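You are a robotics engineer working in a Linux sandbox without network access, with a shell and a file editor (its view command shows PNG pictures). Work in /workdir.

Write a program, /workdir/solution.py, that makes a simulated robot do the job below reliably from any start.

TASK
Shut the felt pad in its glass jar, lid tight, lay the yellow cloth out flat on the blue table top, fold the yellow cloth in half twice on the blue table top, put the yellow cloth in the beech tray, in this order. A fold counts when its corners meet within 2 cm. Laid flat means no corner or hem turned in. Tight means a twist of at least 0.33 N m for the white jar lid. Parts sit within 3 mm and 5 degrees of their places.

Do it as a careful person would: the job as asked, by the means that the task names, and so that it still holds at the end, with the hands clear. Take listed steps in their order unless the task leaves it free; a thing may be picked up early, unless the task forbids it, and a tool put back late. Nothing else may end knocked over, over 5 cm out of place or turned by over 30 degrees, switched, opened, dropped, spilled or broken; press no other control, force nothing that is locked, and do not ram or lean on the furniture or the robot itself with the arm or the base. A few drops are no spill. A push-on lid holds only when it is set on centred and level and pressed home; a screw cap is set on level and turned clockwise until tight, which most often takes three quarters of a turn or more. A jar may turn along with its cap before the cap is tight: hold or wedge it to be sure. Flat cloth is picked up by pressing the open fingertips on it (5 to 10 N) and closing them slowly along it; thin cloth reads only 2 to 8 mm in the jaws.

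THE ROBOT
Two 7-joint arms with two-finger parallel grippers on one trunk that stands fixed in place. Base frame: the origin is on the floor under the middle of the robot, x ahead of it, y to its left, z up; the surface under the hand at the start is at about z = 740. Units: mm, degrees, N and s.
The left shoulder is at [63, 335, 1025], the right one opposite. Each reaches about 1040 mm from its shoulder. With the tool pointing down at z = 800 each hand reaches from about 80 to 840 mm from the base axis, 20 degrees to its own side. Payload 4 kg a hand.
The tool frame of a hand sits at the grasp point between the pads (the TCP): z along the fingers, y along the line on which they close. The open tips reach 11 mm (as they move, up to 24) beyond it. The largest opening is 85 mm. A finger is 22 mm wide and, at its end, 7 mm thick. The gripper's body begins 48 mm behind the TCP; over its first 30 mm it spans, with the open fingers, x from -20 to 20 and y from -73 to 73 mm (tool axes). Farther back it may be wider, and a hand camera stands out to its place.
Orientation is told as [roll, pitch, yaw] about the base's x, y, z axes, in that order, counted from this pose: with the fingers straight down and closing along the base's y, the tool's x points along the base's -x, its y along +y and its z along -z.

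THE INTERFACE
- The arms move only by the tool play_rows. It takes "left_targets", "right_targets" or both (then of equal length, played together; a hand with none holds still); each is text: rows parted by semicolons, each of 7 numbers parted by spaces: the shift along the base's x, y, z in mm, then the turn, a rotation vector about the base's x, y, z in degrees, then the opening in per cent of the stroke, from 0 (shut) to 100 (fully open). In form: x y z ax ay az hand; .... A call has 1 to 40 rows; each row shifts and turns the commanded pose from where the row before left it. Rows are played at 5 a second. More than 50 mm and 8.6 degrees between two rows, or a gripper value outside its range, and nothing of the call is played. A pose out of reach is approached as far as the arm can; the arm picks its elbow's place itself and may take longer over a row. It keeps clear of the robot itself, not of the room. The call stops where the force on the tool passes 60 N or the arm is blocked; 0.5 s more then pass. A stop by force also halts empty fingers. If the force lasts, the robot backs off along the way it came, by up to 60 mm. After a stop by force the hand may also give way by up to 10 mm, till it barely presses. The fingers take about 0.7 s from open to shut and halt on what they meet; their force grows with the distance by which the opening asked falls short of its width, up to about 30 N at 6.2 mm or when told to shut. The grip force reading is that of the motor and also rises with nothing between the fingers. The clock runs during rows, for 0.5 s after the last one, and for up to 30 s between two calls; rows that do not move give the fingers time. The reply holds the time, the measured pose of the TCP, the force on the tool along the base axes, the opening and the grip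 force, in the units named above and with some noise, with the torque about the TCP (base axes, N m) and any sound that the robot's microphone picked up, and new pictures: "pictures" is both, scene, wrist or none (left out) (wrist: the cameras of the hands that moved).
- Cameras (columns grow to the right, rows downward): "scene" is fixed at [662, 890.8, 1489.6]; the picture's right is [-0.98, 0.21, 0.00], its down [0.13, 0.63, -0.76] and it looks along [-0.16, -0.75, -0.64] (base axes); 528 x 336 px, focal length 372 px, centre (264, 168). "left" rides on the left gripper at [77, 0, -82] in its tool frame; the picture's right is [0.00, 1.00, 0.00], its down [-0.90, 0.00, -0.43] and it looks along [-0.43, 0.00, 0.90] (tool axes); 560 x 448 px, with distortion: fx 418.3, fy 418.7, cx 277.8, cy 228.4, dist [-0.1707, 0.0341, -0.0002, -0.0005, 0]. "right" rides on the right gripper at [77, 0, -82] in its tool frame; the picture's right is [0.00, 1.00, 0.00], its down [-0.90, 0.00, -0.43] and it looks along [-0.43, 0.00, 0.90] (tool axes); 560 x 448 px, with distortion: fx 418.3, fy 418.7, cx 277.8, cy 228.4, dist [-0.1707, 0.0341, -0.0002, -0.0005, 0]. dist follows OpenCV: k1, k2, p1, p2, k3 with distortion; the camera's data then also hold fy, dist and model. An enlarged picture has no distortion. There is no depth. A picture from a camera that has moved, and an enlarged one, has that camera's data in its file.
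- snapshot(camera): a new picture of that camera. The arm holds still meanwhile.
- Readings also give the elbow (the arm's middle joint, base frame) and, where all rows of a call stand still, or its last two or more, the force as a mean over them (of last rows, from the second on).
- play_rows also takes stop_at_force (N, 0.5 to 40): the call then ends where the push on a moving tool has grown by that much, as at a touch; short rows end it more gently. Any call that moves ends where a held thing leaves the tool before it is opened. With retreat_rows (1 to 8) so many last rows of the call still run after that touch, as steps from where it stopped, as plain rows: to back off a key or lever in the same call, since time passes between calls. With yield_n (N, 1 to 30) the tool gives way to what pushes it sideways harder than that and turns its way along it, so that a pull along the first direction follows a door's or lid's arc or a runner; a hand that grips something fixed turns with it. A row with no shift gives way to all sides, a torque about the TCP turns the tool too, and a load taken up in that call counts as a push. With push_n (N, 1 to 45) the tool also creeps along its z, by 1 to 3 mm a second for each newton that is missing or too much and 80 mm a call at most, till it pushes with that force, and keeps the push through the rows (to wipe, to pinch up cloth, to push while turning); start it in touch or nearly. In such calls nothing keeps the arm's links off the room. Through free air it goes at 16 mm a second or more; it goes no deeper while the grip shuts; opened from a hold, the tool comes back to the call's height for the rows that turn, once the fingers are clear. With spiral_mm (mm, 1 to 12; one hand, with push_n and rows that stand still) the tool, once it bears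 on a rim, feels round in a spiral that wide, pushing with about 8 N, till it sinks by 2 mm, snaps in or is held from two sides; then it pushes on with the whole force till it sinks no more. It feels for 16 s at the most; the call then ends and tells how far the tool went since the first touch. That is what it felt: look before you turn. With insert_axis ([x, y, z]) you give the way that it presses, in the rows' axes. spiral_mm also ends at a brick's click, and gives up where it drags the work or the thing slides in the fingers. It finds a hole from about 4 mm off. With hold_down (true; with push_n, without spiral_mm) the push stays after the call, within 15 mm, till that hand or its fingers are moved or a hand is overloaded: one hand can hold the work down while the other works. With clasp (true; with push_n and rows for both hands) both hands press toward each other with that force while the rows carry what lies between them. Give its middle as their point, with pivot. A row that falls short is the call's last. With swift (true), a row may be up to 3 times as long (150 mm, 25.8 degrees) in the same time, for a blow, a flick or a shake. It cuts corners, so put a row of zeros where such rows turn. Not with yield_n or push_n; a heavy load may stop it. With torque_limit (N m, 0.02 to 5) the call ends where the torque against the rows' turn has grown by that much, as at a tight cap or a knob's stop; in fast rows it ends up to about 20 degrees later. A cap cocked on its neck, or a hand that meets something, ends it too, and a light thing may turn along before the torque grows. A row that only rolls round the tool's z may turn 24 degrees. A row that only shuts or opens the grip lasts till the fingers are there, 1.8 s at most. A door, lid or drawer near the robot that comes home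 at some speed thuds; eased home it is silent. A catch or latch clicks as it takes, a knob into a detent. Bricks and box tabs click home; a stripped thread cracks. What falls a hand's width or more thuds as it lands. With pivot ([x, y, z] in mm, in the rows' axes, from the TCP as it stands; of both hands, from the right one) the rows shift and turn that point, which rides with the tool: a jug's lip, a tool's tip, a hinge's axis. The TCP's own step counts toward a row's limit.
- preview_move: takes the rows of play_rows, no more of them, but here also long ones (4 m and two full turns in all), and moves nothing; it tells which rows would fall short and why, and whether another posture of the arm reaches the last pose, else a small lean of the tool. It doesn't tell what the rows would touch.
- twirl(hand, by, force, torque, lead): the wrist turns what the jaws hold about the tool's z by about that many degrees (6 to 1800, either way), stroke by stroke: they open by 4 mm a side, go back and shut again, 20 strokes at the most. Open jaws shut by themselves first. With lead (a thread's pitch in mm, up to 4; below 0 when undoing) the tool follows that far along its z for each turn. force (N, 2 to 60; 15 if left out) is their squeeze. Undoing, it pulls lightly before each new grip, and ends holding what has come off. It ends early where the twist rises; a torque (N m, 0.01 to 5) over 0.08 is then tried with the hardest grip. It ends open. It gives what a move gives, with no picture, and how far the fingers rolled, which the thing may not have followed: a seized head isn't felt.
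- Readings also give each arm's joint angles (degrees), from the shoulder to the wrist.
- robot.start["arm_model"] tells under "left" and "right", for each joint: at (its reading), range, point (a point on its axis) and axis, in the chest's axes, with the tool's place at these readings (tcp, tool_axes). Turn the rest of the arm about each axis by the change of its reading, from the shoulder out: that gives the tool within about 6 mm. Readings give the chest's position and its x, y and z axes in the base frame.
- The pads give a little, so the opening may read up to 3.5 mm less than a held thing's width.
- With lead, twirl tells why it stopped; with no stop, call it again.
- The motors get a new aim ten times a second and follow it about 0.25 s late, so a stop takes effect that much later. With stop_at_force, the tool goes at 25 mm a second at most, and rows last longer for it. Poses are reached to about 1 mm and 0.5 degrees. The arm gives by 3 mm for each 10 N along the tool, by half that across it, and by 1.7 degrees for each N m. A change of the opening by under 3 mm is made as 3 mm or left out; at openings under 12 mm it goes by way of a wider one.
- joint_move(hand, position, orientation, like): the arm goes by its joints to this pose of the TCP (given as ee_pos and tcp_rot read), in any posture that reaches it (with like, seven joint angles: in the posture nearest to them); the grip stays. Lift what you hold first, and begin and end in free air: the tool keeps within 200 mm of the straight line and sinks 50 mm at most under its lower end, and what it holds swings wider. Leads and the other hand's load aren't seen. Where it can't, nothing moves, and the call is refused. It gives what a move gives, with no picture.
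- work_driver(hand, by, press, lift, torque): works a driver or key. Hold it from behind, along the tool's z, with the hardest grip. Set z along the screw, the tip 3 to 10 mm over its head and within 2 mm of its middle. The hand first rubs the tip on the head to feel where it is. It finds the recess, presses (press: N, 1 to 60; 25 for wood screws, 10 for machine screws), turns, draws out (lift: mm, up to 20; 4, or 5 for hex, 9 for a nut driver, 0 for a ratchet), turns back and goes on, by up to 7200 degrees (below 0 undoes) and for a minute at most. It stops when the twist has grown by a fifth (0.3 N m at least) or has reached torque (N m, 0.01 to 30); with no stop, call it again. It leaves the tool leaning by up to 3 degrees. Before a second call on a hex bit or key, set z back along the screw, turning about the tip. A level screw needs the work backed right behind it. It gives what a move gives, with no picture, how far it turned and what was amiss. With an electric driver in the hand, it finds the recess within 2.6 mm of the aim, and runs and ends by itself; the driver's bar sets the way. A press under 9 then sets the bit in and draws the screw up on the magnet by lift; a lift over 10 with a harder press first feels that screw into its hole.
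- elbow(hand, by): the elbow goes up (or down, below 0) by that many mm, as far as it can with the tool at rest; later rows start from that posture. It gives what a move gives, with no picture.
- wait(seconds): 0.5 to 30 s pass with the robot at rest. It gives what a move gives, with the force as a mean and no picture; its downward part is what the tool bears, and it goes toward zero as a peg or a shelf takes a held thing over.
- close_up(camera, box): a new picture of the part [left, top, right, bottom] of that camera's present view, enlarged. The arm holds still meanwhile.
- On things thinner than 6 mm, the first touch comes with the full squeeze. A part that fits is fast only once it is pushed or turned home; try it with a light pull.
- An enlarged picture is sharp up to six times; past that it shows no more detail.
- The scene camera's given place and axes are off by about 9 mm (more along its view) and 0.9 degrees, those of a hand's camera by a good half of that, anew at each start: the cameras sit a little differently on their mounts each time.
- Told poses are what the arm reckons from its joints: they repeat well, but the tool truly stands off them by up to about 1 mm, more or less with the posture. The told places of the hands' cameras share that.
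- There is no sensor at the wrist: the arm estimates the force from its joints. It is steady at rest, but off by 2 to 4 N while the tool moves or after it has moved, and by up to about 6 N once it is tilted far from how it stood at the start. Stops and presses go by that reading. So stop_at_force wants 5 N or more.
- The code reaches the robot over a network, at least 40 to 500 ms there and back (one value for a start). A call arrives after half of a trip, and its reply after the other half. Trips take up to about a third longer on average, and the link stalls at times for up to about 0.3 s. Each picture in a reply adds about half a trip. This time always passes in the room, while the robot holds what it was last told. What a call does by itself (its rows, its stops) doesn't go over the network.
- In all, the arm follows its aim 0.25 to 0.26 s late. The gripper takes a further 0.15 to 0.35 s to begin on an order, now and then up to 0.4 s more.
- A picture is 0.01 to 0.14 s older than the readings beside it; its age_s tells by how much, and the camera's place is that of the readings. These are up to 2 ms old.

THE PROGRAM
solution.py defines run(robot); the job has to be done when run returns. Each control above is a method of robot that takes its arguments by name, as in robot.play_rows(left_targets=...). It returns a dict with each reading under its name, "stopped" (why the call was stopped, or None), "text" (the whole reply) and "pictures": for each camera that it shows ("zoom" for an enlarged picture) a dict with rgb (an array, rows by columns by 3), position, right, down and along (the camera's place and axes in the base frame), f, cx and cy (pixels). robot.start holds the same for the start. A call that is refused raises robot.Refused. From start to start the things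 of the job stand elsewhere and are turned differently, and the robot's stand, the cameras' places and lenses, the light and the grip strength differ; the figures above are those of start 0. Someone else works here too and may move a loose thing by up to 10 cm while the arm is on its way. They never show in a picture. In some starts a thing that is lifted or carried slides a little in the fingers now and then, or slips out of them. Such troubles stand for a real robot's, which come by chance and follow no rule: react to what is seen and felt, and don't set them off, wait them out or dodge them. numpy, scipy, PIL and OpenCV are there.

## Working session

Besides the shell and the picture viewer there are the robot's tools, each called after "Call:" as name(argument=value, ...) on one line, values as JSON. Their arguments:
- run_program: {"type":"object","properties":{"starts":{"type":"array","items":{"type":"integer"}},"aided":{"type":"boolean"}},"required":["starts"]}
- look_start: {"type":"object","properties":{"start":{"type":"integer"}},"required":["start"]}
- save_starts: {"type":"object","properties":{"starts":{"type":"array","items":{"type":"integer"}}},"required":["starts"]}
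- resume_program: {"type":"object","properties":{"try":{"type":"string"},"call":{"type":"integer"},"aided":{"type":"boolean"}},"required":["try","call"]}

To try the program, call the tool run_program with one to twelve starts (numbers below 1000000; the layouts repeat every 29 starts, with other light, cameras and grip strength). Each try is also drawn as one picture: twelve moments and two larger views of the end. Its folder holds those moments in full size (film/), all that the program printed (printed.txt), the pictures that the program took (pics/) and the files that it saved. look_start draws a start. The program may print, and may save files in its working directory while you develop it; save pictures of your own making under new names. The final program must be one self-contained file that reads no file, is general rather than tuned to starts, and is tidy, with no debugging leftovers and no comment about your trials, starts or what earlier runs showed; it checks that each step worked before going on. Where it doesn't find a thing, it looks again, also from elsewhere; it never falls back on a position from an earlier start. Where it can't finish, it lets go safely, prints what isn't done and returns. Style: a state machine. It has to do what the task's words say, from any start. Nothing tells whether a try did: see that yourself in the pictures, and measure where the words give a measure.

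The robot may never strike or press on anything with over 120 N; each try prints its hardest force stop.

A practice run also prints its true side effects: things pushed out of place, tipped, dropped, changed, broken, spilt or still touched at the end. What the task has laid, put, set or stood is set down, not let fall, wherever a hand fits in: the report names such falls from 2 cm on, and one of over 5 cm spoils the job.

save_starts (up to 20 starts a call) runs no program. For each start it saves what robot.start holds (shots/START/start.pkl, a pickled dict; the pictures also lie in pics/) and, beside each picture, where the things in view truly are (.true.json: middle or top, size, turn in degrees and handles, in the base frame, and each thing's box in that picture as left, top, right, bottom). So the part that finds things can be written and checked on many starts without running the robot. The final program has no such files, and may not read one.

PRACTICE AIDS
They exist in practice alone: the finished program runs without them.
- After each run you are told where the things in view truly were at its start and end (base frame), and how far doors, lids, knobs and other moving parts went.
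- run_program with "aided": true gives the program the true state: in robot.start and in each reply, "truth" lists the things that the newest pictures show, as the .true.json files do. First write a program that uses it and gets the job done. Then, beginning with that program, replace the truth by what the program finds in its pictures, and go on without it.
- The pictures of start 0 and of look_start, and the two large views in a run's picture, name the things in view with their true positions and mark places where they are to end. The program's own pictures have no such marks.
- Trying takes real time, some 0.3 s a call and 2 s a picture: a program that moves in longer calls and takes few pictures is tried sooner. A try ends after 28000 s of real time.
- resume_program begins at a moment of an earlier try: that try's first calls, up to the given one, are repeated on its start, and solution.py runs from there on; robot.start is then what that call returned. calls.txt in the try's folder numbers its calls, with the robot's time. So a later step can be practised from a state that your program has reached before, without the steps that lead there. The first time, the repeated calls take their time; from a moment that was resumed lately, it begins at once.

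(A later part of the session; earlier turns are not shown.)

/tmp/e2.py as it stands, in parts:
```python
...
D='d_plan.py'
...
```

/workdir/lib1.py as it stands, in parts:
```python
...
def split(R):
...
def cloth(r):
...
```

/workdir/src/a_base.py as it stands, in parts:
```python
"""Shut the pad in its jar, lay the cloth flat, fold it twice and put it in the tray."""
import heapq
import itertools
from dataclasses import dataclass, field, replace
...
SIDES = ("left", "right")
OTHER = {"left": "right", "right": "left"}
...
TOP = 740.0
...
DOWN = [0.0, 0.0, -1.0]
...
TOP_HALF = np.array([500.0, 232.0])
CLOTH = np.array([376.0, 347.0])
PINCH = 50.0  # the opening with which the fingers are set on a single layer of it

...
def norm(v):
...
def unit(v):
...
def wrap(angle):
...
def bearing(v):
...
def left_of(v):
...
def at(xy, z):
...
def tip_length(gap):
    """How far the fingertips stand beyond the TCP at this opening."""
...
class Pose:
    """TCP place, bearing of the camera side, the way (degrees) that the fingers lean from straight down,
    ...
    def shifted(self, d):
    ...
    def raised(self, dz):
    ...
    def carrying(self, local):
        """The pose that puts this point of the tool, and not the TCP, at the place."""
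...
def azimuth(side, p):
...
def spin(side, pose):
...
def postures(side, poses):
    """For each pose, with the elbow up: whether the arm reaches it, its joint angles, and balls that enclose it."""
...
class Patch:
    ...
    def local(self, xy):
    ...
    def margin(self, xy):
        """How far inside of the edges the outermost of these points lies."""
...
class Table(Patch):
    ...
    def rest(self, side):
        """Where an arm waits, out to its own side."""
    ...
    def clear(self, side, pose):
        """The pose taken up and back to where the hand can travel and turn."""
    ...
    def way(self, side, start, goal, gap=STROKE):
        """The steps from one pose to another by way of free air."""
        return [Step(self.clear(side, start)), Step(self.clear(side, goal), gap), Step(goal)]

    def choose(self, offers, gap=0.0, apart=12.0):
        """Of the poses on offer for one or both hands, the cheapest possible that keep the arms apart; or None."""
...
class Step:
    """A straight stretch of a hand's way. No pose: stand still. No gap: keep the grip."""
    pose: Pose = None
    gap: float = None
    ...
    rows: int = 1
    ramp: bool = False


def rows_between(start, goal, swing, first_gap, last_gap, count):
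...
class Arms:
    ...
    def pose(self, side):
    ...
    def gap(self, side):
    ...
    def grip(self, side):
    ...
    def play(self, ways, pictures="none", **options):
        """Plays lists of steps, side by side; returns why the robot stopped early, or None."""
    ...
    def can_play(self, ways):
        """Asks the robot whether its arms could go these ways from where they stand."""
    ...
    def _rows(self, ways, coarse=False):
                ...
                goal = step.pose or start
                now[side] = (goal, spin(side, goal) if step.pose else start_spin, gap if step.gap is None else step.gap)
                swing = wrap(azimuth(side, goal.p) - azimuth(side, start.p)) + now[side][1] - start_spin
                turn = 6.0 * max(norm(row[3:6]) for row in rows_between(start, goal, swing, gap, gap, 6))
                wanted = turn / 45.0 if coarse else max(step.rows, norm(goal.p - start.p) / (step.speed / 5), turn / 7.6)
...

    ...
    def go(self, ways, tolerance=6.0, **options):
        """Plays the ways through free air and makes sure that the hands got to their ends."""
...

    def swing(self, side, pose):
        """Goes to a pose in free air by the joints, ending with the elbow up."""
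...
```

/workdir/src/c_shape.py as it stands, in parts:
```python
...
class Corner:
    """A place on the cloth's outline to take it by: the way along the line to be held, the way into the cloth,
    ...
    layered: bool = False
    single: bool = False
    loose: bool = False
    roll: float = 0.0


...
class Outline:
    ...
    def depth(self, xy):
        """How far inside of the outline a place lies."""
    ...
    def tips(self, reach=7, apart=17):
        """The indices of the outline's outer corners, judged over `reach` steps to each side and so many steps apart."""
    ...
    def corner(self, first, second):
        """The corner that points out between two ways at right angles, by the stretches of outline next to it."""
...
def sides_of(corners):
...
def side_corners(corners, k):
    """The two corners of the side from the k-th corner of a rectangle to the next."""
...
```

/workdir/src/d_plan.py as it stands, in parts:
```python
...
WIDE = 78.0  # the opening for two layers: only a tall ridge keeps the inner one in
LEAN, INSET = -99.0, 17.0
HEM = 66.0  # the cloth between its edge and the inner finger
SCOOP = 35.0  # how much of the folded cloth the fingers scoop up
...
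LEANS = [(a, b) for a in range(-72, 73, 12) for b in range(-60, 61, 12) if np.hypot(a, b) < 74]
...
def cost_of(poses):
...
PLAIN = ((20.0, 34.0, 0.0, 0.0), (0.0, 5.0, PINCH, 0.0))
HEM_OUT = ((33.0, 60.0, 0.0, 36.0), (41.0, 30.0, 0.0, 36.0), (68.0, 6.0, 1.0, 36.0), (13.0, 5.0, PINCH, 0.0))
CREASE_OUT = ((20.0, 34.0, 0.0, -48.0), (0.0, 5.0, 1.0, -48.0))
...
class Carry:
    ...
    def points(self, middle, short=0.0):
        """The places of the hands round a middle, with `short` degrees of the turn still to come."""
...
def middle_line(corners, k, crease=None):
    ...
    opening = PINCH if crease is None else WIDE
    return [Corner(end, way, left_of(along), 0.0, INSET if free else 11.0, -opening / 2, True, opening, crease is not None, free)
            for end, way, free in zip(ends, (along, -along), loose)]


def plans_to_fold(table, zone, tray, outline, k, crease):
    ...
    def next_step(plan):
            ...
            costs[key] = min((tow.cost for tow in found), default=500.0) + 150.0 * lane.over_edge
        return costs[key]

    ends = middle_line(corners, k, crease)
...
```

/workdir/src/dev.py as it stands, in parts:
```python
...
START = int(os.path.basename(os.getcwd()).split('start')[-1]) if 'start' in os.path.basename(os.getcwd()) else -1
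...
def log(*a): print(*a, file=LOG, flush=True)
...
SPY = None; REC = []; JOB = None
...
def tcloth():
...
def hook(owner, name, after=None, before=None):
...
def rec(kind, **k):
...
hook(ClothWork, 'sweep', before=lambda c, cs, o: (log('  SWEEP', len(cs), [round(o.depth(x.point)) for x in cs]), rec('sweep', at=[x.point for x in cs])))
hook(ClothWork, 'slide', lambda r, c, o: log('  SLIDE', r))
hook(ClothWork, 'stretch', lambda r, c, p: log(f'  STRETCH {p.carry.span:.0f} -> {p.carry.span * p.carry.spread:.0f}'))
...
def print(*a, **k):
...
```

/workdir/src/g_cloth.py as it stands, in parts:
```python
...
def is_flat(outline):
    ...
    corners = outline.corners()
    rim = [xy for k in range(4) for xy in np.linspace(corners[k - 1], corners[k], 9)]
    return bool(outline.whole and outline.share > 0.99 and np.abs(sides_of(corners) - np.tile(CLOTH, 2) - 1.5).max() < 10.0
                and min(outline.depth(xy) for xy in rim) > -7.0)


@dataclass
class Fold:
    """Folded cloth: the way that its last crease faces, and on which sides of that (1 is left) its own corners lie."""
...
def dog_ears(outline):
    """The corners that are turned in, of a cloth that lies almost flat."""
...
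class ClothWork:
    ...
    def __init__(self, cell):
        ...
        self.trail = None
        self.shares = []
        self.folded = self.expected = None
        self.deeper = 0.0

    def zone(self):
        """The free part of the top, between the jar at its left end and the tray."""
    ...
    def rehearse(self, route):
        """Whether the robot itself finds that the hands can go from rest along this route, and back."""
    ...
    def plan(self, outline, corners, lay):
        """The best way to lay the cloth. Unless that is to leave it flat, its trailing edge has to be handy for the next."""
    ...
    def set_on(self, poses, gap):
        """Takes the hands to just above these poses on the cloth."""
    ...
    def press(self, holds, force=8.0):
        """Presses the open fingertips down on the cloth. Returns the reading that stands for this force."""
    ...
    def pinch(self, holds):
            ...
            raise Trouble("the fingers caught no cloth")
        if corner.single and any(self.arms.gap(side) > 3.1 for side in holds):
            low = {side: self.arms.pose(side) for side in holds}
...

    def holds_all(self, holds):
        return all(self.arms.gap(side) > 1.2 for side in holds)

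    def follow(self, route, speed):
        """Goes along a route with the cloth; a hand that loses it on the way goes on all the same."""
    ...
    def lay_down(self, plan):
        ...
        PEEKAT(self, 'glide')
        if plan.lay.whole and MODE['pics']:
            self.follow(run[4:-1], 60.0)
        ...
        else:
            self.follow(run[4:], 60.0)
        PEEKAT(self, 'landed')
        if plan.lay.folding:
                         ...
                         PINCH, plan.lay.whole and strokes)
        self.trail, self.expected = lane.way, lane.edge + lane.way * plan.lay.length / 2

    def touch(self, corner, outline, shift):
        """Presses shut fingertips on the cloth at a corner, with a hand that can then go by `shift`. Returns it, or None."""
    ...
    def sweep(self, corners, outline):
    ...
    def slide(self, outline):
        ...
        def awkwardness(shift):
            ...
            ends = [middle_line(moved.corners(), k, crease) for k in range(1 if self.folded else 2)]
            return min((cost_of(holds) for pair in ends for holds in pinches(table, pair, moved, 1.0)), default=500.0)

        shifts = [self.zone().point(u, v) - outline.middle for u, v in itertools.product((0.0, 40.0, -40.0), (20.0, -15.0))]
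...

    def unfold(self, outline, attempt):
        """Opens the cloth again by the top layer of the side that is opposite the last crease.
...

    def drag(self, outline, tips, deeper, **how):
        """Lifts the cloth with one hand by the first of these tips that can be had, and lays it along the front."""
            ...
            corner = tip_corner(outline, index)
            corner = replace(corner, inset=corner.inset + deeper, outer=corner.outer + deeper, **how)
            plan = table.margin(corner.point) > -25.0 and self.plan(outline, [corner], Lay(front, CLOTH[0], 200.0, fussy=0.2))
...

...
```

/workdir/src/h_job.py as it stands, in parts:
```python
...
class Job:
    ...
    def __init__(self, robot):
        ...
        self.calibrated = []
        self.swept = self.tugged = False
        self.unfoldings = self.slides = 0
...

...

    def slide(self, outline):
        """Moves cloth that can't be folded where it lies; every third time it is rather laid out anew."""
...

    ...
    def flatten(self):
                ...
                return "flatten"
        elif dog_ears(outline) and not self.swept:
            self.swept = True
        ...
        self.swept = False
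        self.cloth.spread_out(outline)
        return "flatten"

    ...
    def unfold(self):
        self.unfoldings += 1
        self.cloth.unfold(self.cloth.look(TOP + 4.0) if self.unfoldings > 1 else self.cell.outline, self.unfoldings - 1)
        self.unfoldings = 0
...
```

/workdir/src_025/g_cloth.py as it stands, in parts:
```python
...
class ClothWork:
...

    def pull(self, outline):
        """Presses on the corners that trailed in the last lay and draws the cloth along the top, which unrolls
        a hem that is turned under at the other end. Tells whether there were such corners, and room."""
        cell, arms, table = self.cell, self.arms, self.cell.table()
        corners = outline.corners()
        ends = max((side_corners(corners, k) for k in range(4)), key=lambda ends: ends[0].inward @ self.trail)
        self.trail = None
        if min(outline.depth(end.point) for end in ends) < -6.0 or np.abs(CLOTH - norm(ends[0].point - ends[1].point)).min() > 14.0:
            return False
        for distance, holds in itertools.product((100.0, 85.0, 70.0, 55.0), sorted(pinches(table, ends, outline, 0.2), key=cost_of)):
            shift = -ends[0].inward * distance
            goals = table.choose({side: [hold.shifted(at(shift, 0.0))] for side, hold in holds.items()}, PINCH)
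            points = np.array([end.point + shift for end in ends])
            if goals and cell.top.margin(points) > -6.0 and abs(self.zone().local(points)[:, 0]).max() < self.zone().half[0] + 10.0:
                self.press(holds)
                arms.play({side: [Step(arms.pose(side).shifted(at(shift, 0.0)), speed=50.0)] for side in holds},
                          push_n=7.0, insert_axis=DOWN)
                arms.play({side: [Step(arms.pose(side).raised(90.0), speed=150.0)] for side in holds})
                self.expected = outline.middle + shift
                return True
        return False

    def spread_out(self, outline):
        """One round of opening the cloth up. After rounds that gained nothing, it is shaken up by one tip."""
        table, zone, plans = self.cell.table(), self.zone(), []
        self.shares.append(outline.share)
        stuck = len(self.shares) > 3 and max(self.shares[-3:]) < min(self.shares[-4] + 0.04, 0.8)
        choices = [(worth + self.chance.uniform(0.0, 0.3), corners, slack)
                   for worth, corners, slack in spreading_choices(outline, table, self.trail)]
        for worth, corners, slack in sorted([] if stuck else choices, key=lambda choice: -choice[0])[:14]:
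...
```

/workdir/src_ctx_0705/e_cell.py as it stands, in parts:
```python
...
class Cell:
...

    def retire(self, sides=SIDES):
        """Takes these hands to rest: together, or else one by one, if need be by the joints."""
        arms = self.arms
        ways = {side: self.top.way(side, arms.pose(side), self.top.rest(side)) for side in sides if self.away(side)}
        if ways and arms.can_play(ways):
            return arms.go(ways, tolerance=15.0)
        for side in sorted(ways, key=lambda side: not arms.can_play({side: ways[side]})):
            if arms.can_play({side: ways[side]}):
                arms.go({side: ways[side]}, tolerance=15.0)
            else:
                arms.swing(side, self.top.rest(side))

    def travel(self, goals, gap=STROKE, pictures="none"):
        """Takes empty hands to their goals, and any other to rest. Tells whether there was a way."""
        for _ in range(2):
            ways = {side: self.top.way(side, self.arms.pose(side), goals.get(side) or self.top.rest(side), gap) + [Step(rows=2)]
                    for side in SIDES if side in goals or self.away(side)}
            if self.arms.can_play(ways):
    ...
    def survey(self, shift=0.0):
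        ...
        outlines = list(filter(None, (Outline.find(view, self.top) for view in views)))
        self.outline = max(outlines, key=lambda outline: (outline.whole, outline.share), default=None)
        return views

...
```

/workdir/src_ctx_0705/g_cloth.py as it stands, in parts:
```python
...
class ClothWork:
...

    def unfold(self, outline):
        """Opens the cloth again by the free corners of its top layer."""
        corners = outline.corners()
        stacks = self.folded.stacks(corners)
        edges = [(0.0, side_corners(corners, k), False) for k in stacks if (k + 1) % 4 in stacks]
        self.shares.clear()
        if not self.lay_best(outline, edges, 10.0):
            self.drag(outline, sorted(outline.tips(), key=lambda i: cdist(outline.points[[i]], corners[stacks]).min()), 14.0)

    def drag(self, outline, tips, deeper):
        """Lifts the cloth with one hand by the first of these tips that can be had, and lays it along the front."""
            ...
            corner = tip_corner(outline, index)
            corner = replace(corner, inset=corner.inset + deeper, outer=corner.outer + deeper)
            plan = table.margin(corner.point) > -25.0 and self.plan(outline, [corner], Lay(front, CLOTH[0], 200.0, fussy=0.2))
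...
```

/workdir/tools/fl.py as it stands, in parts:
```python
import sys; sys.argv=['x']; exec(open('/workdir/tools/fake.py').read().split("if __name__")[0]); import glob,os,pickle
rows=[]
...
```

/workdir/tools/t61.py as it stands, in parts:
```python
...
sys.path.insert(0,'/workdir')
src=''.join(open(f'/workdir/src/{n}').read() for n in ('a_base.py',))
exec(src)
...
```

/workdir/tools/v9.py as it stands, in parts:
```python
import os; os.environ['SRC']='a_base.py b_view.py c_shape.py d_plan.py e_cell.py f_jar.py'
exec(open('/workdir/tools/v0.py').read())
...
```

```bash
cd /workdir && rm -rf src_ctx_0830 && cp -r src src_ctx_0830 && python - <<'E'
import sys; sys.path.insert(0,'/workdir/tools')
from ed import *
# corner fields
sub('c_shape.py',"    single: bool = False\n","")
sub('c_shape.py',"""An `exact` pinch can't be turned or shifted to fit.\"\"\"""","""An `exact` pinch can't be turned or shifted to fit.
    Folded cloth is `layered` there, and `loose` where no crease joins the layers. The hand may `roll` as it closes.\"\"\"""")
sub('d_plan.py',"""    return [Corner(end, way, left_of(along), 0.0, INSET if free else 11.0, -opening / 2, True, opening, crease is not None, free)
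            for end, way, free in zip(ends, (along, -along), loose)]""",
"""    return [Corner(end, way, left_of(along), inset=17.0 if free else 11.0, outer=-opening / 2, exact=True, opening=opening,
                   layered=crease is not None, loose=free) for end, way, free in zip(ends, (along, -along), loose)]""")
sub('d_plan.py',"LEAN, INSET = -99.0, 17.0\n","LEAN = -99.0\n")
sub('d_plan.py',"HEM_OUT = ((33.0, 60.0, 0.0, 36.0), (41.0, 30.0, 0.0, 36.0), (68.0, 6.0, 1.0, 36.0), (13.0, 5.0, PINCH, 0.0))",
 "HEM_OUT = ((33.0, 60.0, 0.0, 0.0), (41.0, 30.0, 0.0, 0.0), (68.0, 6.0, 1.0, 0.0), (13.0, 5.0, PINCH, 0.0))")
sub('d_plan.py',"default=500.0)\n        elif","default=None)\n        elif")
sub('d_plan.py',"        return costs[key]\n","        return costs[key] if costs[key] is None else costs[key] + abs(plan.carry.turn) / 3.0\n")
sub('d_plan.py',"@dataclass\nclass Tow:",'''def fingertip_offers(side, xy):
    """Ways to set shut fingertips on the cloth at a place."""
    return [Pose(at(xy, TOP + 3.0 + norm(lean) / 7.0), azimuth(side, xy) + spin_by, lean, norm(lean) + abs(spin_by) / 9.0)
            .carrying([0.0, 0.0, tip_length(0.0)]) for spin_by in (0.0, 70.0, -70.0) for lean in LEANS if norm(lean) < 56.0]


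def pulls(table, zone, outline, trail):
    """Ways to pull out a pleat that runs across the trail, the best first: the fingertips of one hand go on the hem and
    those of the other on the body, where it lacks most of its length. Each is given as the poses, the hand that is
    on the hem, the hand that moves, and its stroke."""
    corners = outline.corners()
    corners = np.roll(corners, -max(range(4), key=lambda k: side_corners(corners, k)[0].inward @ trail), 0)
    sides = sides_of(corners)
    lacks = np.maximum(0.0, FLAT[int(sides[0] > FLAT.mean())] - sides[[3, 1]])
    if sides[0] < FLAT[1] - 30.0 or not 11.0 < lacks.max() < 130.0:
        return
    wanted = 0.5 + 0.36 * (lacks[1] - lacks[0]) / (lacks.sum() + 5.0)
    for part in sorted(np.linspace(0.14, 0.86, 7), key=lambda part: abs(part - wanted)):
        line = np.linspace(*(corners[[0, 3]] + part * (corners[[1, 2]] - corners[[0, 3]])), 120)
        line = np.array([xy for xy in line if outline.depth(xy) > 13.0])
        if len(line) < 60:
            continue
        stroke = unit(line[-1] - line[0]) * (np.interp(part, [0.0, 1.0], lacks) + 28.0)
        for sense in sorted((1, -1), key=lambda sense: norm(outline.middle + sense * stroke / 2 - zone.centre)):
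            spots = line[-1], line[5 if sense < 0 else len(line) // 4]
            found = [(table.choose({side: fingertip_offers(side, xy) for side, xy in zip(hands, spots)}), hands)
                     for hands in itertools.permutations(SIDES)]
            if zone.margin(spots[sense < 0] + sense * stroke) > -12.0:
                for poses, hands in sorted((item for item in found if item[0]), key=lambda item: cost_of(item[0]))[:1]:
                    yield poses, hands[0], hands[sense < 0], at(sense * stroke, 0.0)


@dataclass
class Tow:''')
sub('a_base.py',"CLOTH = np.array([376.0, 347.0])\n","CLOTH = np.array([376.0, 347.0])  # its sides as it mostly lies\nFLAT = np.array([375.0, 354.0])  # and without any ripple\n")
# unwinding only on travel
sub('a_base.py',"Step(self.clear(side, goal), gap), Step(goal)]","Step(self.clear(side, goal), gap, unwind=True), Step(goal)]")
sub('a_base.py','''No gap: keep the grip."""''','''No gap: keep the grip.
    The hand turns the short way round, unless it may `unwind` its wrist."""''')
sub('a_base.py',"    ramp: bool = False\n","    ramp: bool = False\n    unwind: bool = False\n")
between('a_base.py',"                now[side] = (goal, spin(side, goal) if","                turn = 6.0","""                bend = wrap(azimuth(side, goal.p) - azimuth(side, start.p))
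                swing = bend + spin(side, goal) - start_spin
                swing = swing if step.unwind else wrap(swing)
                now[side] = (goal, start_spin + swing - bend, gap if step.gap is None else step.gap)
""")
sub('a_base.py',"    def swing(self, side, pose):",'''    def twisted(self, side):
        """Whether the arm's joints have drifted far from those of its plain posture."""
        plain = postures(side, [self.pose(side)])[1][0]
        return np.abs(wrap(self.reply[side + "_joint angles"] - plain)).max() > 40.0

    def swing(self, side, pose):''')
between('e_cell.py',"    def retire(self, sides=SIDES):","    def travel(",'''    def retire(self, sides=SIDES):
        """Takes these hands to rest: together, or else one by one, if need be by the joints, which also untwists an arm."""
        arms = self.arms
        ways = {side: self.top.way(side, arms.pose(side), self.top.rest(side)) for side in sides if self.away(side)}
        if ways and arms.can_play(ways):
            arms.go(ways, tolerance=15.0)
        else:
            for side in sorted(ways, key=lambda side: not arms.can_play({side: ways[side]})):
                if arms.can_play({side: ways[side]}):
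                    arms.go({side: ways[side]}, tolerance=15.0)
                else:
                    arms.swing(side, self.top.rest(side))
        for side in filter(arms.twisted, ways):
            with contextlib.suppress(Trouble):
                arms.swing(side, self.top.rest(side))

''')
sub('a_base.py',"import heapq\n","import contextlib\nimport heapq\n")
# flatness
between('g_cloth.py',"    rim = [xy for k","@dataclass\nclass Fold",'''    rim = [xy for k in range(4) for xy in np.linspace(corners[k - 1], corners[k], 9)]
    return bool(outline.whole and outline.share > 0.988 and np.abs(sides_of(corners) - np.tile(FLAT, 2) + 2.0).max() < 12.5
                and min(map(outline.depth, corners)) > -8.0 and min(map(outline.depth, rim)) > -9.5)


''')
between('g_cloth.py',"        if corner.single and any(","    def holds_all","\n")
sub('g_cloth.py',"        self.shares = []\n","        self.shares, self.pulled, self.swept = [], [], False\n")
sub('g_cloth.py',"        self.trail, self.expected = lane.way, lane.edge + lane.way * plan.lay.length / 2\n",
"        self.trail, self.expected = lane.way, lane.edge + lane.way * plan.lay.length / 2\n        self.pulled, self.swept = [] if plan.lay.whole else [1.0], False\n")
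sub('g_cloth.py',"    def slide(self, outline):",'''    def pull(self, outline):
        """Pulls a pleat out between the two hands; the one on the hem presses lightly, to slip when the cloth is taut.
        Tells whether that was done."""
        arms = self.arms
        for poses, light, mover, stroke in itertools.islice(pulls(self.cell.table(), self.zone(), outline, self.trail), 6):
            if self.rehearse([poses, {**poses, mover: poses[mover].shifted(stroke)}]):
                self.set_on(poses, 0.0)
                pushes = {light: self.press(poses, 7.0), OTHER[light]: 17.0}
                arms.play({OTHER[mover]: [Step(rows=4)]}, push_n=pushes[OTHER[mover]], insert_axis=DOWN, hold_down=True)
                arms.play({mover: [Step(rows=3), Step(arms.pose(mover).shifted(stroke), speed=40.0), Step(rows=1)]},
                          push_n=pushes[mover], insert_axis=DOWN)
                arms.play({side: [Step(arms.pose(side).raised(70.0), speed=150.0)] for side in poses})
                return True
        return False

    def touch_up(self, outline):
        """Sets right cloth that lies almost flat, without taking it up: it is pulled for as long as that gains
        something, and its corners are swept once. Tells whether anything was done."""
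        if self.trail is not None and outline.share > max([0.7, *self.pulled]) + 0.008:
            self.pulled.append(outline.share)
            if self.pull(outline):
                return True
        if dog_ears(outline) and not self.swept:
            self.swept = True
            self.sweep(dog_ears(outline), outline)
            return True
        return False

    def slide(self, outline):''')
between('g_cloth.py',"    def unfold(self, outline, attempt):","    def drag(",'''    def unfold(self, outline):
        """Opens the cloth again by the side that is opposite the last crease; a light pinch gets only its top layer."""
        corners = outline.corners()
        stacks = corners[self.folded.stacks(corners)]
        ends = max((side_corners(corners, k) for k in range(4)), key=lambda ends: ends[0].inward @ self.folded.crease)
        self.shares.clear()
        if not self.lay_best(outline, [(0.0, ends, False)], 8.0 + self.deeper):
            self.drag(outline, sorted(outline.tips(), key=lambda i: cdist(outline.points[[i]], stacks).min()), 14.0)

''')
sub('g_cloth.py',"def drag(self, outline, tips, deeper, **how):","def drag(self, outline, tips, deeper):")
sub('g_cloth.py',"outer=corner.outer + deeper, **how)","outer=corner.outer + deeper)")
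between('g_cloth.py',"        if plan.lay.whole and MODE['pics']:","        PEEKAT(self, 'landed')","        self.follow(run[4:], 60.0)\n")
between('h_job.py',"        elif dog_ears(outline) and not self.swept:","        self.cloth.spread_out(outline)","""        elif self.cloth.touch_up(outline):
            return "flatten"
""")
sub('h_job.py',"self.swept = self.tugged = False","self.tugged = False")
sub('h_job.py',"else self.cell.outline, self.unfoldings - 1)","else self.cell.outline)")
sub('dev.py',"hook(ClothWork, 'slide',","hook(ClothWork, 'pull', lambda r, c, o: (log('  PULL', r), r and rec('sweep', at=[])))\nhook(Arms, 'twisted', lambda r, a, s: log('  JOINTS', s, r, a.reply[s + '_joint angles']))\nhook(ClothWork, 'slide',")
E
cat > src/exp21.py <<'E'

STOP = lambda name, clock: name in ('flatten', 'unfold') and clock > 1050
MODE = dict(tags=())
LEAN = 20.0 if START % 2 else -99.0
def PEEKAT(c, tag):
    A = c.arms
    if tag not in MODE['tags']: return
    SPY.snapshot(camera='scene')
    log('   now', tag, *[f"{s[0]} {A.gap(s)}/{A.grip(s):.0f}" for s in SIDES], tcloth())
def _lay(c, p):
    MODE.update(tags=(('shut', 'hung', 'landed') if c.folded else ('hung', 'landed')) if p.lay.folding else ())
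hook(ClothWork, 'lay_down', before=_lay)
hook(ClothWork, 'tow', before=lambda *a: MODE.update(tags=('half', 'shut', 'opened')))
hook(ClothWork, 'sweep', before=lambda *a: MODE.update(tags=()))
_miss = Fold.miss
def _true_miss(self, o):
    who = sys._getframe(1).f_code.co_name
    if who not in ('second_fold', 'stow', 'check'): return _miss(self, o)
    q = np.array(SPY.truth['yellow cloth']['own_corners'], float); D = np.sort(cdist(q, q)[np.triu_indices(4, 1)])
    return 99. if who == 'check' or (D[1] > 22 if who == 'second_fold' else D[-1] > 45) else 0.
Fold.miss = _true_miss
E
tools/b.sh dev.py exp21.py; cat tools/fake.py; cat tools/sum.py
cat > /tmp/t5.py <<'E'
import sys; sys.argv=['x']; exec(open('/workdir/tools/fake.py').read().split("if __name__")[0])
n=0
for name,r,state,job,O,R in cases(['074_start145','074_start156','074_start161','074_start165','074_start155','074_start153']):
    c=job.cloth
    if state=='flatten' and O.share>0.75 and r['trail'] is not None:
        T=job.cell.top; t=time.time(); P=list(itertools.islice(pulls(job.cell.table(),c.zone(),O,r['trail']),1))
        print(name[-3:],r['n'],f'{O.share:.2f}',f"w{wrap(bearing(r['trail'])-bearing(T.u)):.0f}",sides_of(O.corners()).round(),[([(s[0],T.local(x.p).round().tolist(),int(norm(x.lean))) for s,x in p[0].items()],p[1][0],p[2][0],(np.array([T.u,T.v])@p[3][:2]).round()) for p in P],f'{time.time()-t:.1f}s')
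E
python /tmp/t5.py
```

```text
2414 solution.py
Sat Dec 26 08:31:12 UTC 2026
# a purely kinematic stand-in for the robot, for smoke tests of the planner on recorded outlines
import os,sys,pickle,time,glob,re
os.chdir('/tmp'); src=open('/workdir/solution.py').read(); exec(src.split('# ================================================================ dev only')[0])
MODE=dict(pics=())
exec(src[src.index('def plain(x)'):src.index('STATES = {}')])
np.set_printoptions(precision=1,suppress=True,linewidth=200)
class Fake:
    Refused=KeyError
    def __init__(s): s.P={}; s.g={h:85. for h in SIDES}; s.n=0; s.pv=0; s.start={}
    def reply(s):
        r=dict(stopped=None,text='',pictures={})
        for h in SIDES:
            p,A=s.P[h]; r[h+'_ee_pos']=p; r[h+'_tcp_rot']=Rotation.from_matrix(A@np.diag([-1.,1,-1])).as_euler('xyz',degrees=True)
            r[h+'_finger_gap']=max(s.g[h],2.5); r[h+'_grasp_force']=30.; r[h+'_contact_force']=[0,0,8.]; r[h+'_joint angles']=postures(h,[Pose.of(p,A)])[1][0]
        return r
    def play_rows(s,**k):
        s.n+=1
        for h in SIDES:
            for row in k.get(h+'_targets','').split(';'):
                if row.strip():
                    x=np.array(row.split(),float); assert norm(x[:3])<50.01 and norm(x[3:6])<8.6,x
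                    s.P[h]=(s.P[h][0]+x[:3],Rotation.from_rotvec(x[3:6],degrees=True).as_matrix()@s.P[h][1]); s.g[h]=x[6]*.85
        return s.reply()
    def preview_move(s,**k):
        s.pv+=1
        for t in k.values():
            x=np.array([r.split() for r in t.split(';')],float); s.most=np.maximum(getattr(s,'most',0),[len(x),np.linalg.norm(x[:,:3],axis=1).sum(),np.linalg.norm(x[:,3:6],axis=1).sum()])
        return dict(text='every row is in reach',stopped=None)
    def wait(s,**k): return s.reply()
def cases(runs):
    for d in sorted(sum([glob.glob(f'/workdir/runs/{a}*' if 'start' not in a else f'/workdir/runs/{a}') for a in runs],[])):
        if not os.path.exists(d+'/rec.pkl'): continue
        S=pickle.load(open(d+'/states.pkl','rb'))
        for r in pickle.load(open(d+'/rec.pkl','rb')):
            if r['kind']!='look': continue
            st=fancy(S[max(n for n in S if n<=r['n'])]); R=Fake(); job=Job(R)
            vars(job.cell).update(st['cell']); vars(job.cloth).update(st['cloth']); vars(job).update(st['job'])
            R.P={h:(job.cell.top.rest(h).p,job.cell.top.rest(h).axes) for h in SIDES}; job.cell.arms.reply=R.reply()
            O=Outline(r['points']); job.cell.outline=O
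            yield d.split('/')[-1],r,st['state'],job,O,R
if __name__=='__main__':
    for name,r,state,job,O,R in cases(sys.argv[1:]):
        t=time.time(); P=[]; f=job.cloth.lay_down; job.cloth.lay_down=lambda p:(P.append(p),f(p)); job.cloth.look=lambda *a:O; job.cell.look_at_tray=lambda:0
        try: nxt=getattr(job,state)()
        except Trouble as e: nxt='TROUBLE '+str(e)
        print(name,r['n'],state,f'{O.share:.2f}','->',nxt,[f'{p.carry.span:.0f}/{p.lay.span:.0f} {[(h[0],*job.cell.top.local(x.point).astype(int).tolist()) for h,x in p.carry.holds.items()]} c{p.cost:.0f} t{p.carry.turn:.0f}{"f"*p.flipped} w{wrap(bearing(p.lane.way)-bearing(job.cell.top.u)):.0f}' for p in P],f'{time.time()-t:.1f}s')
import sys,glob,re,pickle,numpy as np
from scipy.spatial.distance import pdist
# compact story of the cloth part of each run
for d in sorted(sum([glob.glob(f'/workdir/runs/{a}*' if 'start' not in a else f'/workdir/runs/{a}') for a in sys.argv[1:]],[]),key=lambda d:int(d.split('start')[1])):
    out=[]; state=''
    for l in open(d+'/log.txt'):
        if l.startswith('STATE'):
            s=l.split()[1]
            if s!=state and s not in('begin','calibrate','stand_jar'): out.append(f"<{s[:6]} {float(l.split()[3][2:]):.0f}>")
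            state=s
        elif 'LOOK' in l:
            m=re.search(r'share ([\d.]+).*flat (\w+).*miss (\S+)',l); t=re.search(r'q (\[\[.*\]\])',l)
            o=f"{float(m[1]):.2f}"+('F' if m[2]=='True' else '')
            if t and state!='flatten':
                q=np.array(eval(t[1]),float); D=np.sort(pdist(q))
                o+=f"(est {m[3]} true {D[0]:.0f},{D[1]:.0f})" if state=='second_fold' else f"(est {m[3]} true max {D[-1]:.0f})"
            out.append(o)
        elif 'PLAN' in l:
            m=re.search(r'fold (\w+) span (\d+)->([\d.]+) cost (\d+) turn (\S+)((?: flip)?(?: whole)?) way (\S+)',l)
            out.append(f"[{'FOLD ' if m[1]=='True' else ''}{m[2]}{'S' if float(m[3]) else ''} t{m[5]}{m[6].replace(' flip','f').replace(' whole','W')} w{m[7]}]")
        elif 'STOW' in l: out.append('[STOW '+' '.join(re.findall(r"'(right|left)'",l))+' '+' '.join(re.findall(r"', (-?\d+)",l))+']')
        elif 'VERDICT' in l: out.append('=='+l.split()[-1]+'==')
        elif 'SLIDE' in l: out.append('SLIDE'+l.split()[1][0])
        elif 'SWEEP' in l: out.append('SW'+l.split()[1])
        elif 'VARIANT' in l: out.append('{'+l.split()[1]+'}')
        elif 'STRETCH' in l: out.append('>'+l.split()[-1])
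        elif 'PREVIEW' in l: out[-1:]=[out[-1]+'x'] if out else []
        elif 'PULL' in l: out.append('PULL' if 'True' in l else 'nopull')
        elif l.startswith('PRINT'): out.append('!'+l[6:].strip()[:60]+'!')
        elif 'left the tool' in l and out[-1]!='LOST': out.append('LOST')
        elif l.startswith('Traceback'): out.append('EXC')
    print(d.split('/')[-1][:3],d.split('start')[1],' '.join(out))
145 148 0.89 w0 [373. 317. 368. 303.] [([('l', [-185.0, -42.0], 0), ('r', [83.0, -24.0], 0)], 'r', 'l', array([-72.,  -5.]))] 0.0s
145 175 0.93 w90 [367. 308. 375. 340.] [([('l', [-143.0, 139.0], 12), ('r', [-131.0, -85.0], 12)], 'l', 'l', array([-1., 62.]))] 0.0s
145 204 0.91 w0 [377. 317. 373. 313.] [([('l', [-209.0, -48.0], 0), ('r', [65.0, -19.0], 0)], 'r', 'l', array([-67.,  -7.]))] 0.0s
145 219 0.99 w0 [375. 347. 370. 345.] [] 0.0s
145 248 0.94 w90 [358. 359. 352. 331.] [([('l', [-44.0, 161.0], 16), ('r', [-49.0, -136.0], 0)], 'l', 'r', array([ -2., -61.]))] 0.0s
145 272 0.99 w90 [376. 354. 354. 354.] [([('l', [-7.0, -136.0], 0), ('r', [23.0, 171.0], 26)], 'r', 'l', array([ -4., -43.]))] 0.0s
145 301 0.92 w90 [375. 328. 376. 309.] [([('l', [-50.0, 169.0], 16), ('r', [-15.0, -99.0], 0)], 'l', 'r', array([  7., -65.]))] 0.0s
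145 314 0.94 w90 [370. 349. 376. 312.] [([('l', [12.0, 154.0], 16), ('r', [56.0, -111.0], 0)], 'l', 'r', array([  9., -60.]))] 0.0s
145 341 0.93 w90 [324. 353. 368. 349.] [([('l', [-167.0, 155.0], 12), ('r', [-212.0, -125.0], 16)], 'l', 'r', array([-12., -66.]))] 0.0s
145 354 0.98 w90 [357. 352. 371. 357.] [([('l', [-238.0, -94.0], 0), ('r', [-193.0, 202.0], 43)], 'r', 'l', array([ -5., -42.]))] 0.0s
145 383 0.84 w90 [383. 343. 378. 251.] [([('l', [8.0, 123.0], 16), ('r', [47.0, -103.0], 0)], 'l', 'r', array([  16., -106.]))] 0.1s
145 413 0.88 w0 [373. 311. 372. 319.] [([('l', [-205.0, -52.0], 0), ('r', [58.0, -21.0], 0)], 'r', 'l', array([-66.,  -8.]))] 0.0s
145 442 0.80 w90 [322. 304. 353. 325.] [([('l', [-113.0, 140.0], 24), ('r', [-118.0, -115.0], 0)], 'l', 'r', array([ -5., -88.]))] 0.0s
145 471 0.95 w0 [352. 359. 360. 345.] [([('l', [-225.0, 35.0], 0), ('r', [77.0, 21.0], 0)], 'r', 'l', array([-53.,   3.]))] 0.0s
145 494 1.00 w0 [375. 353. 370. 354.] [] 0.0s
153 144 0.89 w-180 [370. 277. 371. 345.] [([('l', [-381.0, 68.0], 0), ('r', [-128.0, 106.0], 26)], 'l', 'r', array([86., 17.]))] 0.0s
153 172 0.97 w90 [382. 355. 377. 322.] [([('l', [-34.0, 119.0], 16), ('r', [10.0, -92.0], 0)], 'l', 'l', array([-10.,  55.]))] 0.0s
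153 197 0.99 w90 [374. 355. 371. 346.] [] 0.0s
153 226 0.95 w90 [343. 355. 357. 355.] [([('l', [-221.0, 151.0], 16), ('r', [-226.0, -86.0], 12)], 'l', 'l', array([ 4., 55.]))] 0.0s
153 257 0.84 w-180 [359. 304. 355. 309.] [([('l', [-366.0, -19.0], 0), ('r', [-96.0, -12.0], 0)], 'l', 'r', array([96.,  2.]))] 0.0s
153 284 0.90 w90 [354. 353. 340. 343.] [([('l', [-132.0, 130.0], 26), ('r', [-132.0, -92.0], 0)], 'l', 'l', array([ 3., 58.]))] 0.0s
153 307 0.93 w90 [360. 352. 338. 360.] [([('l', [-156.0, 170.0], 33), ('r', [-157.0, -120.0], 0)], 'l', 'r', array([ -2., -57.]))] 0.0s
153 338 0.81 w-180 [358. 288. 359. 303.] [([('l', [-370.0, -19.0], 0), ('r', [-107.0, -2.0], 12)], 'l', 'r', array([107.,   7.]))] 0.0s
153 367 0.82 w90 [353. 290. 353. 334.] [([('l', [-214.0, 128.0], 16), ('r', [-237.0, -123.0], 12)], 'l', 'r', array([-12., -95.]))] 0.1s
153 398 0.79 w-180 [356. 280. 358. 300.] [([('l', [-363.0, -20.0], 0), ('r', [-108.0, -4.0], 12)], 'l', 'r', array([112.,   7.]))] 0.0s
153 427 0.81 w90 [361. 306. 353. 302.] [([('l', [-176.0, 136.0], 26), ('r', [-158.0, -117.0], 0)], 'l', 'r', array([  3., -99.]))] 0.0s
153 458 0.81 w-180 [357. 288. 359. 303.] [([('l', [-370.0, -18.0], 0), ('r', [-105.0, -2.0], 12)], 'l', 'r', array([107.,   7.]))] 0.0s
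153 487 0.83 w90 [354. 299. 352. 329.] [([('l', [-218.0, 107.0], 16), ('r', [-214.0, -97.0], 12)], 'l', 'l', array([ 3., 92.]))] 0.0s
155 394 0.85 w-180 [371. 295. 361. 310.] [([('l', [-359.0, -109.0], 0), ('r', [-86.0, -67.0], 49)], 'l', 'r', array([74., 16.]))] 0.3s
155 425 0.81 w0 [385. 278. 375. 291.] [([('l', [-240.0, -12.0], 0), ('r', [1.0, -38.0], 50)], 'r', 'l', array([-97.,   3.]))] 0.0s
155 456 0.76 w-180 [370. 254. 380. 263.] [([('l', [-362.0, -55.0], 0), ('r', [-121.0, -47.0], 53)], 'l', 'r', array([123.,  14.]))] 0.0s
156 138 0.76 w0 [375. 263. 364. 292.] [([('l', [-212.0, -73.0], 26), ('r', [17.0, -56.0], 0)], 'r', 'l', array([-108.,   -3.]))] 0.0s
156 167 0.90 w90 [374. 308. 373. 320.] [([('l', [-145.0, -111.0], 26), ('r', [-120.0, 118.0], 0)], 'r', 'r', array([ 7., 68.]))] 0.0s
156 180 1.00 w90 [376. 339. 371. 357.] [([('l', [-220.0, -140.0], 16), ('r', [-172.0, 159.0], 16)], 'r', 'l', array([ -6., -39.]))] 0.0s
156 223 0.86 w0 [354. 304. 356. 328.] [([('l', [-224.0, -113.0], 16), ('r', [50.0, -67.0], 0)], 'r', 'l', array([-89., -13.]))] 0.0s
156 254 0.77 w0 [355. 280. 357. 286.] [([('l', [-174.0, -70.0], 33), ('r', [67.0, -55.0], 0)], 'r', 'l', array([-120.,   -1.]))] 0.0s
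156 283 0.83 w90 [357. 299. 357. 317.] [([('l', [-151.0, -109.0], 26), ('r', [-157.0, 108.0], 0)], 'r', 'r', array([-4., 95.]))] 0.0s
156 316 0.92 w0 [317. 354. 367. 356.] [([('l', [-211.0, 24.0], 50), ('r', [79.0, 18.0], 0)], 'r', 'l', array([-67.,   6.]))] 0.1s
156 340 0.92 w0 [356. 354. 359. 335.] [([('l', [-183.0, 14.0], 50), ('r', [108.0, 3.0], 0)], 'r', 'l', array([-58.,   6.]))] 0.1s
156 369 0.90 w-180 [360. 335. 356. 325.] [([('l', [-340.0, -23.0], 33), ('r', [-52.0, -1.0], 0)], 'l', 'r', array([73.,  2.]))] 0.0s
156 401 0.92 w0 [354. 342. 361. 332.] [([('l', [-227.0, -23.0], 37), ('r', [74.0, -15.0], 0)], 'r', 'l', array([-66.,   1.]))] 0.0s
156 424 0.90 w0 [356. 331. 359. 338.] [([('l', [-192.0, 3.0], 43), ('r', [97.0, 9.0], 0)], 'r', 'l', array([-69.,   2.]))] 0.0s
156 456 0.97 w-180 [370. 352. 342. 357.] [([('l', [-355.0, -96.0], 16), ('r', [-54.0, -123.0], 0)], 'l', 'r', array([53., -6.]))] 0.0s
156 488 0.86 w0 [353. 313. 362. 321.] [([('l', [-234.0, -34.0], 33), ('r', [41.0, -23.0], 0)], 'r', 'l', array([-86.,   1.]))] 0.0s
161 155 0.80 w-180 [353. 306. 330. 304.] [([('l', [-311.0, -33.0], 0), ('r', [-28.0, -77.0], 43)], 'l', 'r', array([ 98., -10.]))] 0.0s
161 186 0.84 w-180 [353. 329. 355. 300.] [([('l', [-357.0, -65.0], 0), ('r', [-85.0, -95.0], 43)], 'l', 'r', array([92., -5.]))] 0.0s
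161 218 0.92 w0 [358. 332. 356. 342.] [([('l', [-251.0, -7.0], 0), ('r', [52.0, -38.0], 43)], 'r', 'l', array([-66.,   3.]))] 0.0s
161 250 0.92 w-180 [360. 353. 320. 354.] [([('l', [-354.0, -123.0], 0), ('r', [-52.0, -167.0], 26)], 'l', 'r', array([72., -8.]))] 0.0s
161 284 1.00 w-180 [371. 351. 370. 355.] [] 0.0s
161 317 0.94 w0 [330. 354. 370. 354.] [([('l', [-244.0, 54.0], 0), ('r', [51.0, -8.0], 50)], 'r', 'l', array([-57.,   9.]))] 0.1s
161 330 0.97 w0 [346. 355. 374. 357.] [([('l', [-220.0, 65.0], 0), ('r', [86.0, 5.0], 50)], 'r', 'l', array([-49.,   7.]))] 0.0s
161 361 0.95 w-180 [340. 353. 362. 352.] [([('l', [-327.0, -54.0], 0), ('r', [-19.0, -44.0], 50)], 'l', 'r', array([52.,  5.]))] 0.1s
161 374 0.93 w-180 [334. 354. 360. 353.] [([('l', [-326.0, -45.0], 0), ('r', [-21.0, -37.0], 53)], 'l', 'r', array([56.,  5.]))] 0.1s
161 407 0.88 w0 [362. 329. 355. 326.] [([('l', [-253.0, -41.0], 0), ('r', [32.0, -48.0], 50)], 'r', 'l', array([-76.,  -3.]))] 0.0s
161 454 0.98 w-180 [354. 350. 374. 357.] [([('l', [-345.0, -26.0], 0), ('r', [-21.0, -30.0], 53)], 'l', 'r', array([39.,  2.]))] 0.2s
161 467 1.00 w-180 [374. 349. 374. 356.] [] 0.0s
165 163 0.92 w-180 [373. 336. 375. 313.] [([('l', [-328.0, 55.0], 0), ('r', [-50.0, 39.0], 0)], 'l', 'r', array([60., -3.]))] 0.0s
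165 177 0.95 w-180 [370. 344. 376. 320.] [([('l', [-335.0, 57.0], 0), ('r', [-48.0, 39.0], 0)], 'l', 'r', array([52., -3.]))] 0.0s
165 204 0.81 w90 [378. 284. 374. 283.] [([('l', [-124.0, 141.0], 0), ('r', [-120.0, -102.0], 0)], 'l', 'r', array([  2., -98.]))] 0.0s
165 233 0.81 w0 [384. 289. 377. 277.] [([('l', [-175.0, 1.0], 0), ('r', [68.0, 9.0], 0)], 'r', 'l', array([-99.,  -3.]))] 0.0s
165 261 0.91 w90 [372. 311. 378. 334.] [([('l', [-164.0, 162.0], 0), ('r', [-206.0, -109.0], 0)], 'l', 'r', array([-10., -62.]))] 0.0s
165 274 0.93 w90 [384. 335. 378. 321.] [([('l', [-143.0, -87.0], 0), ('r', [-102.0, 181.0], 26)], 'r', 'l', array([ -7., -55.]))] 0.0s
165 303 0.78 w0 [382. 269. 381. 272.] [([('l', [-190.0, 9.0], 0), ('r', [-5.0, 5.0], 0)], 'r', 'r', array([111.,  -3.]))] 0.0s
```

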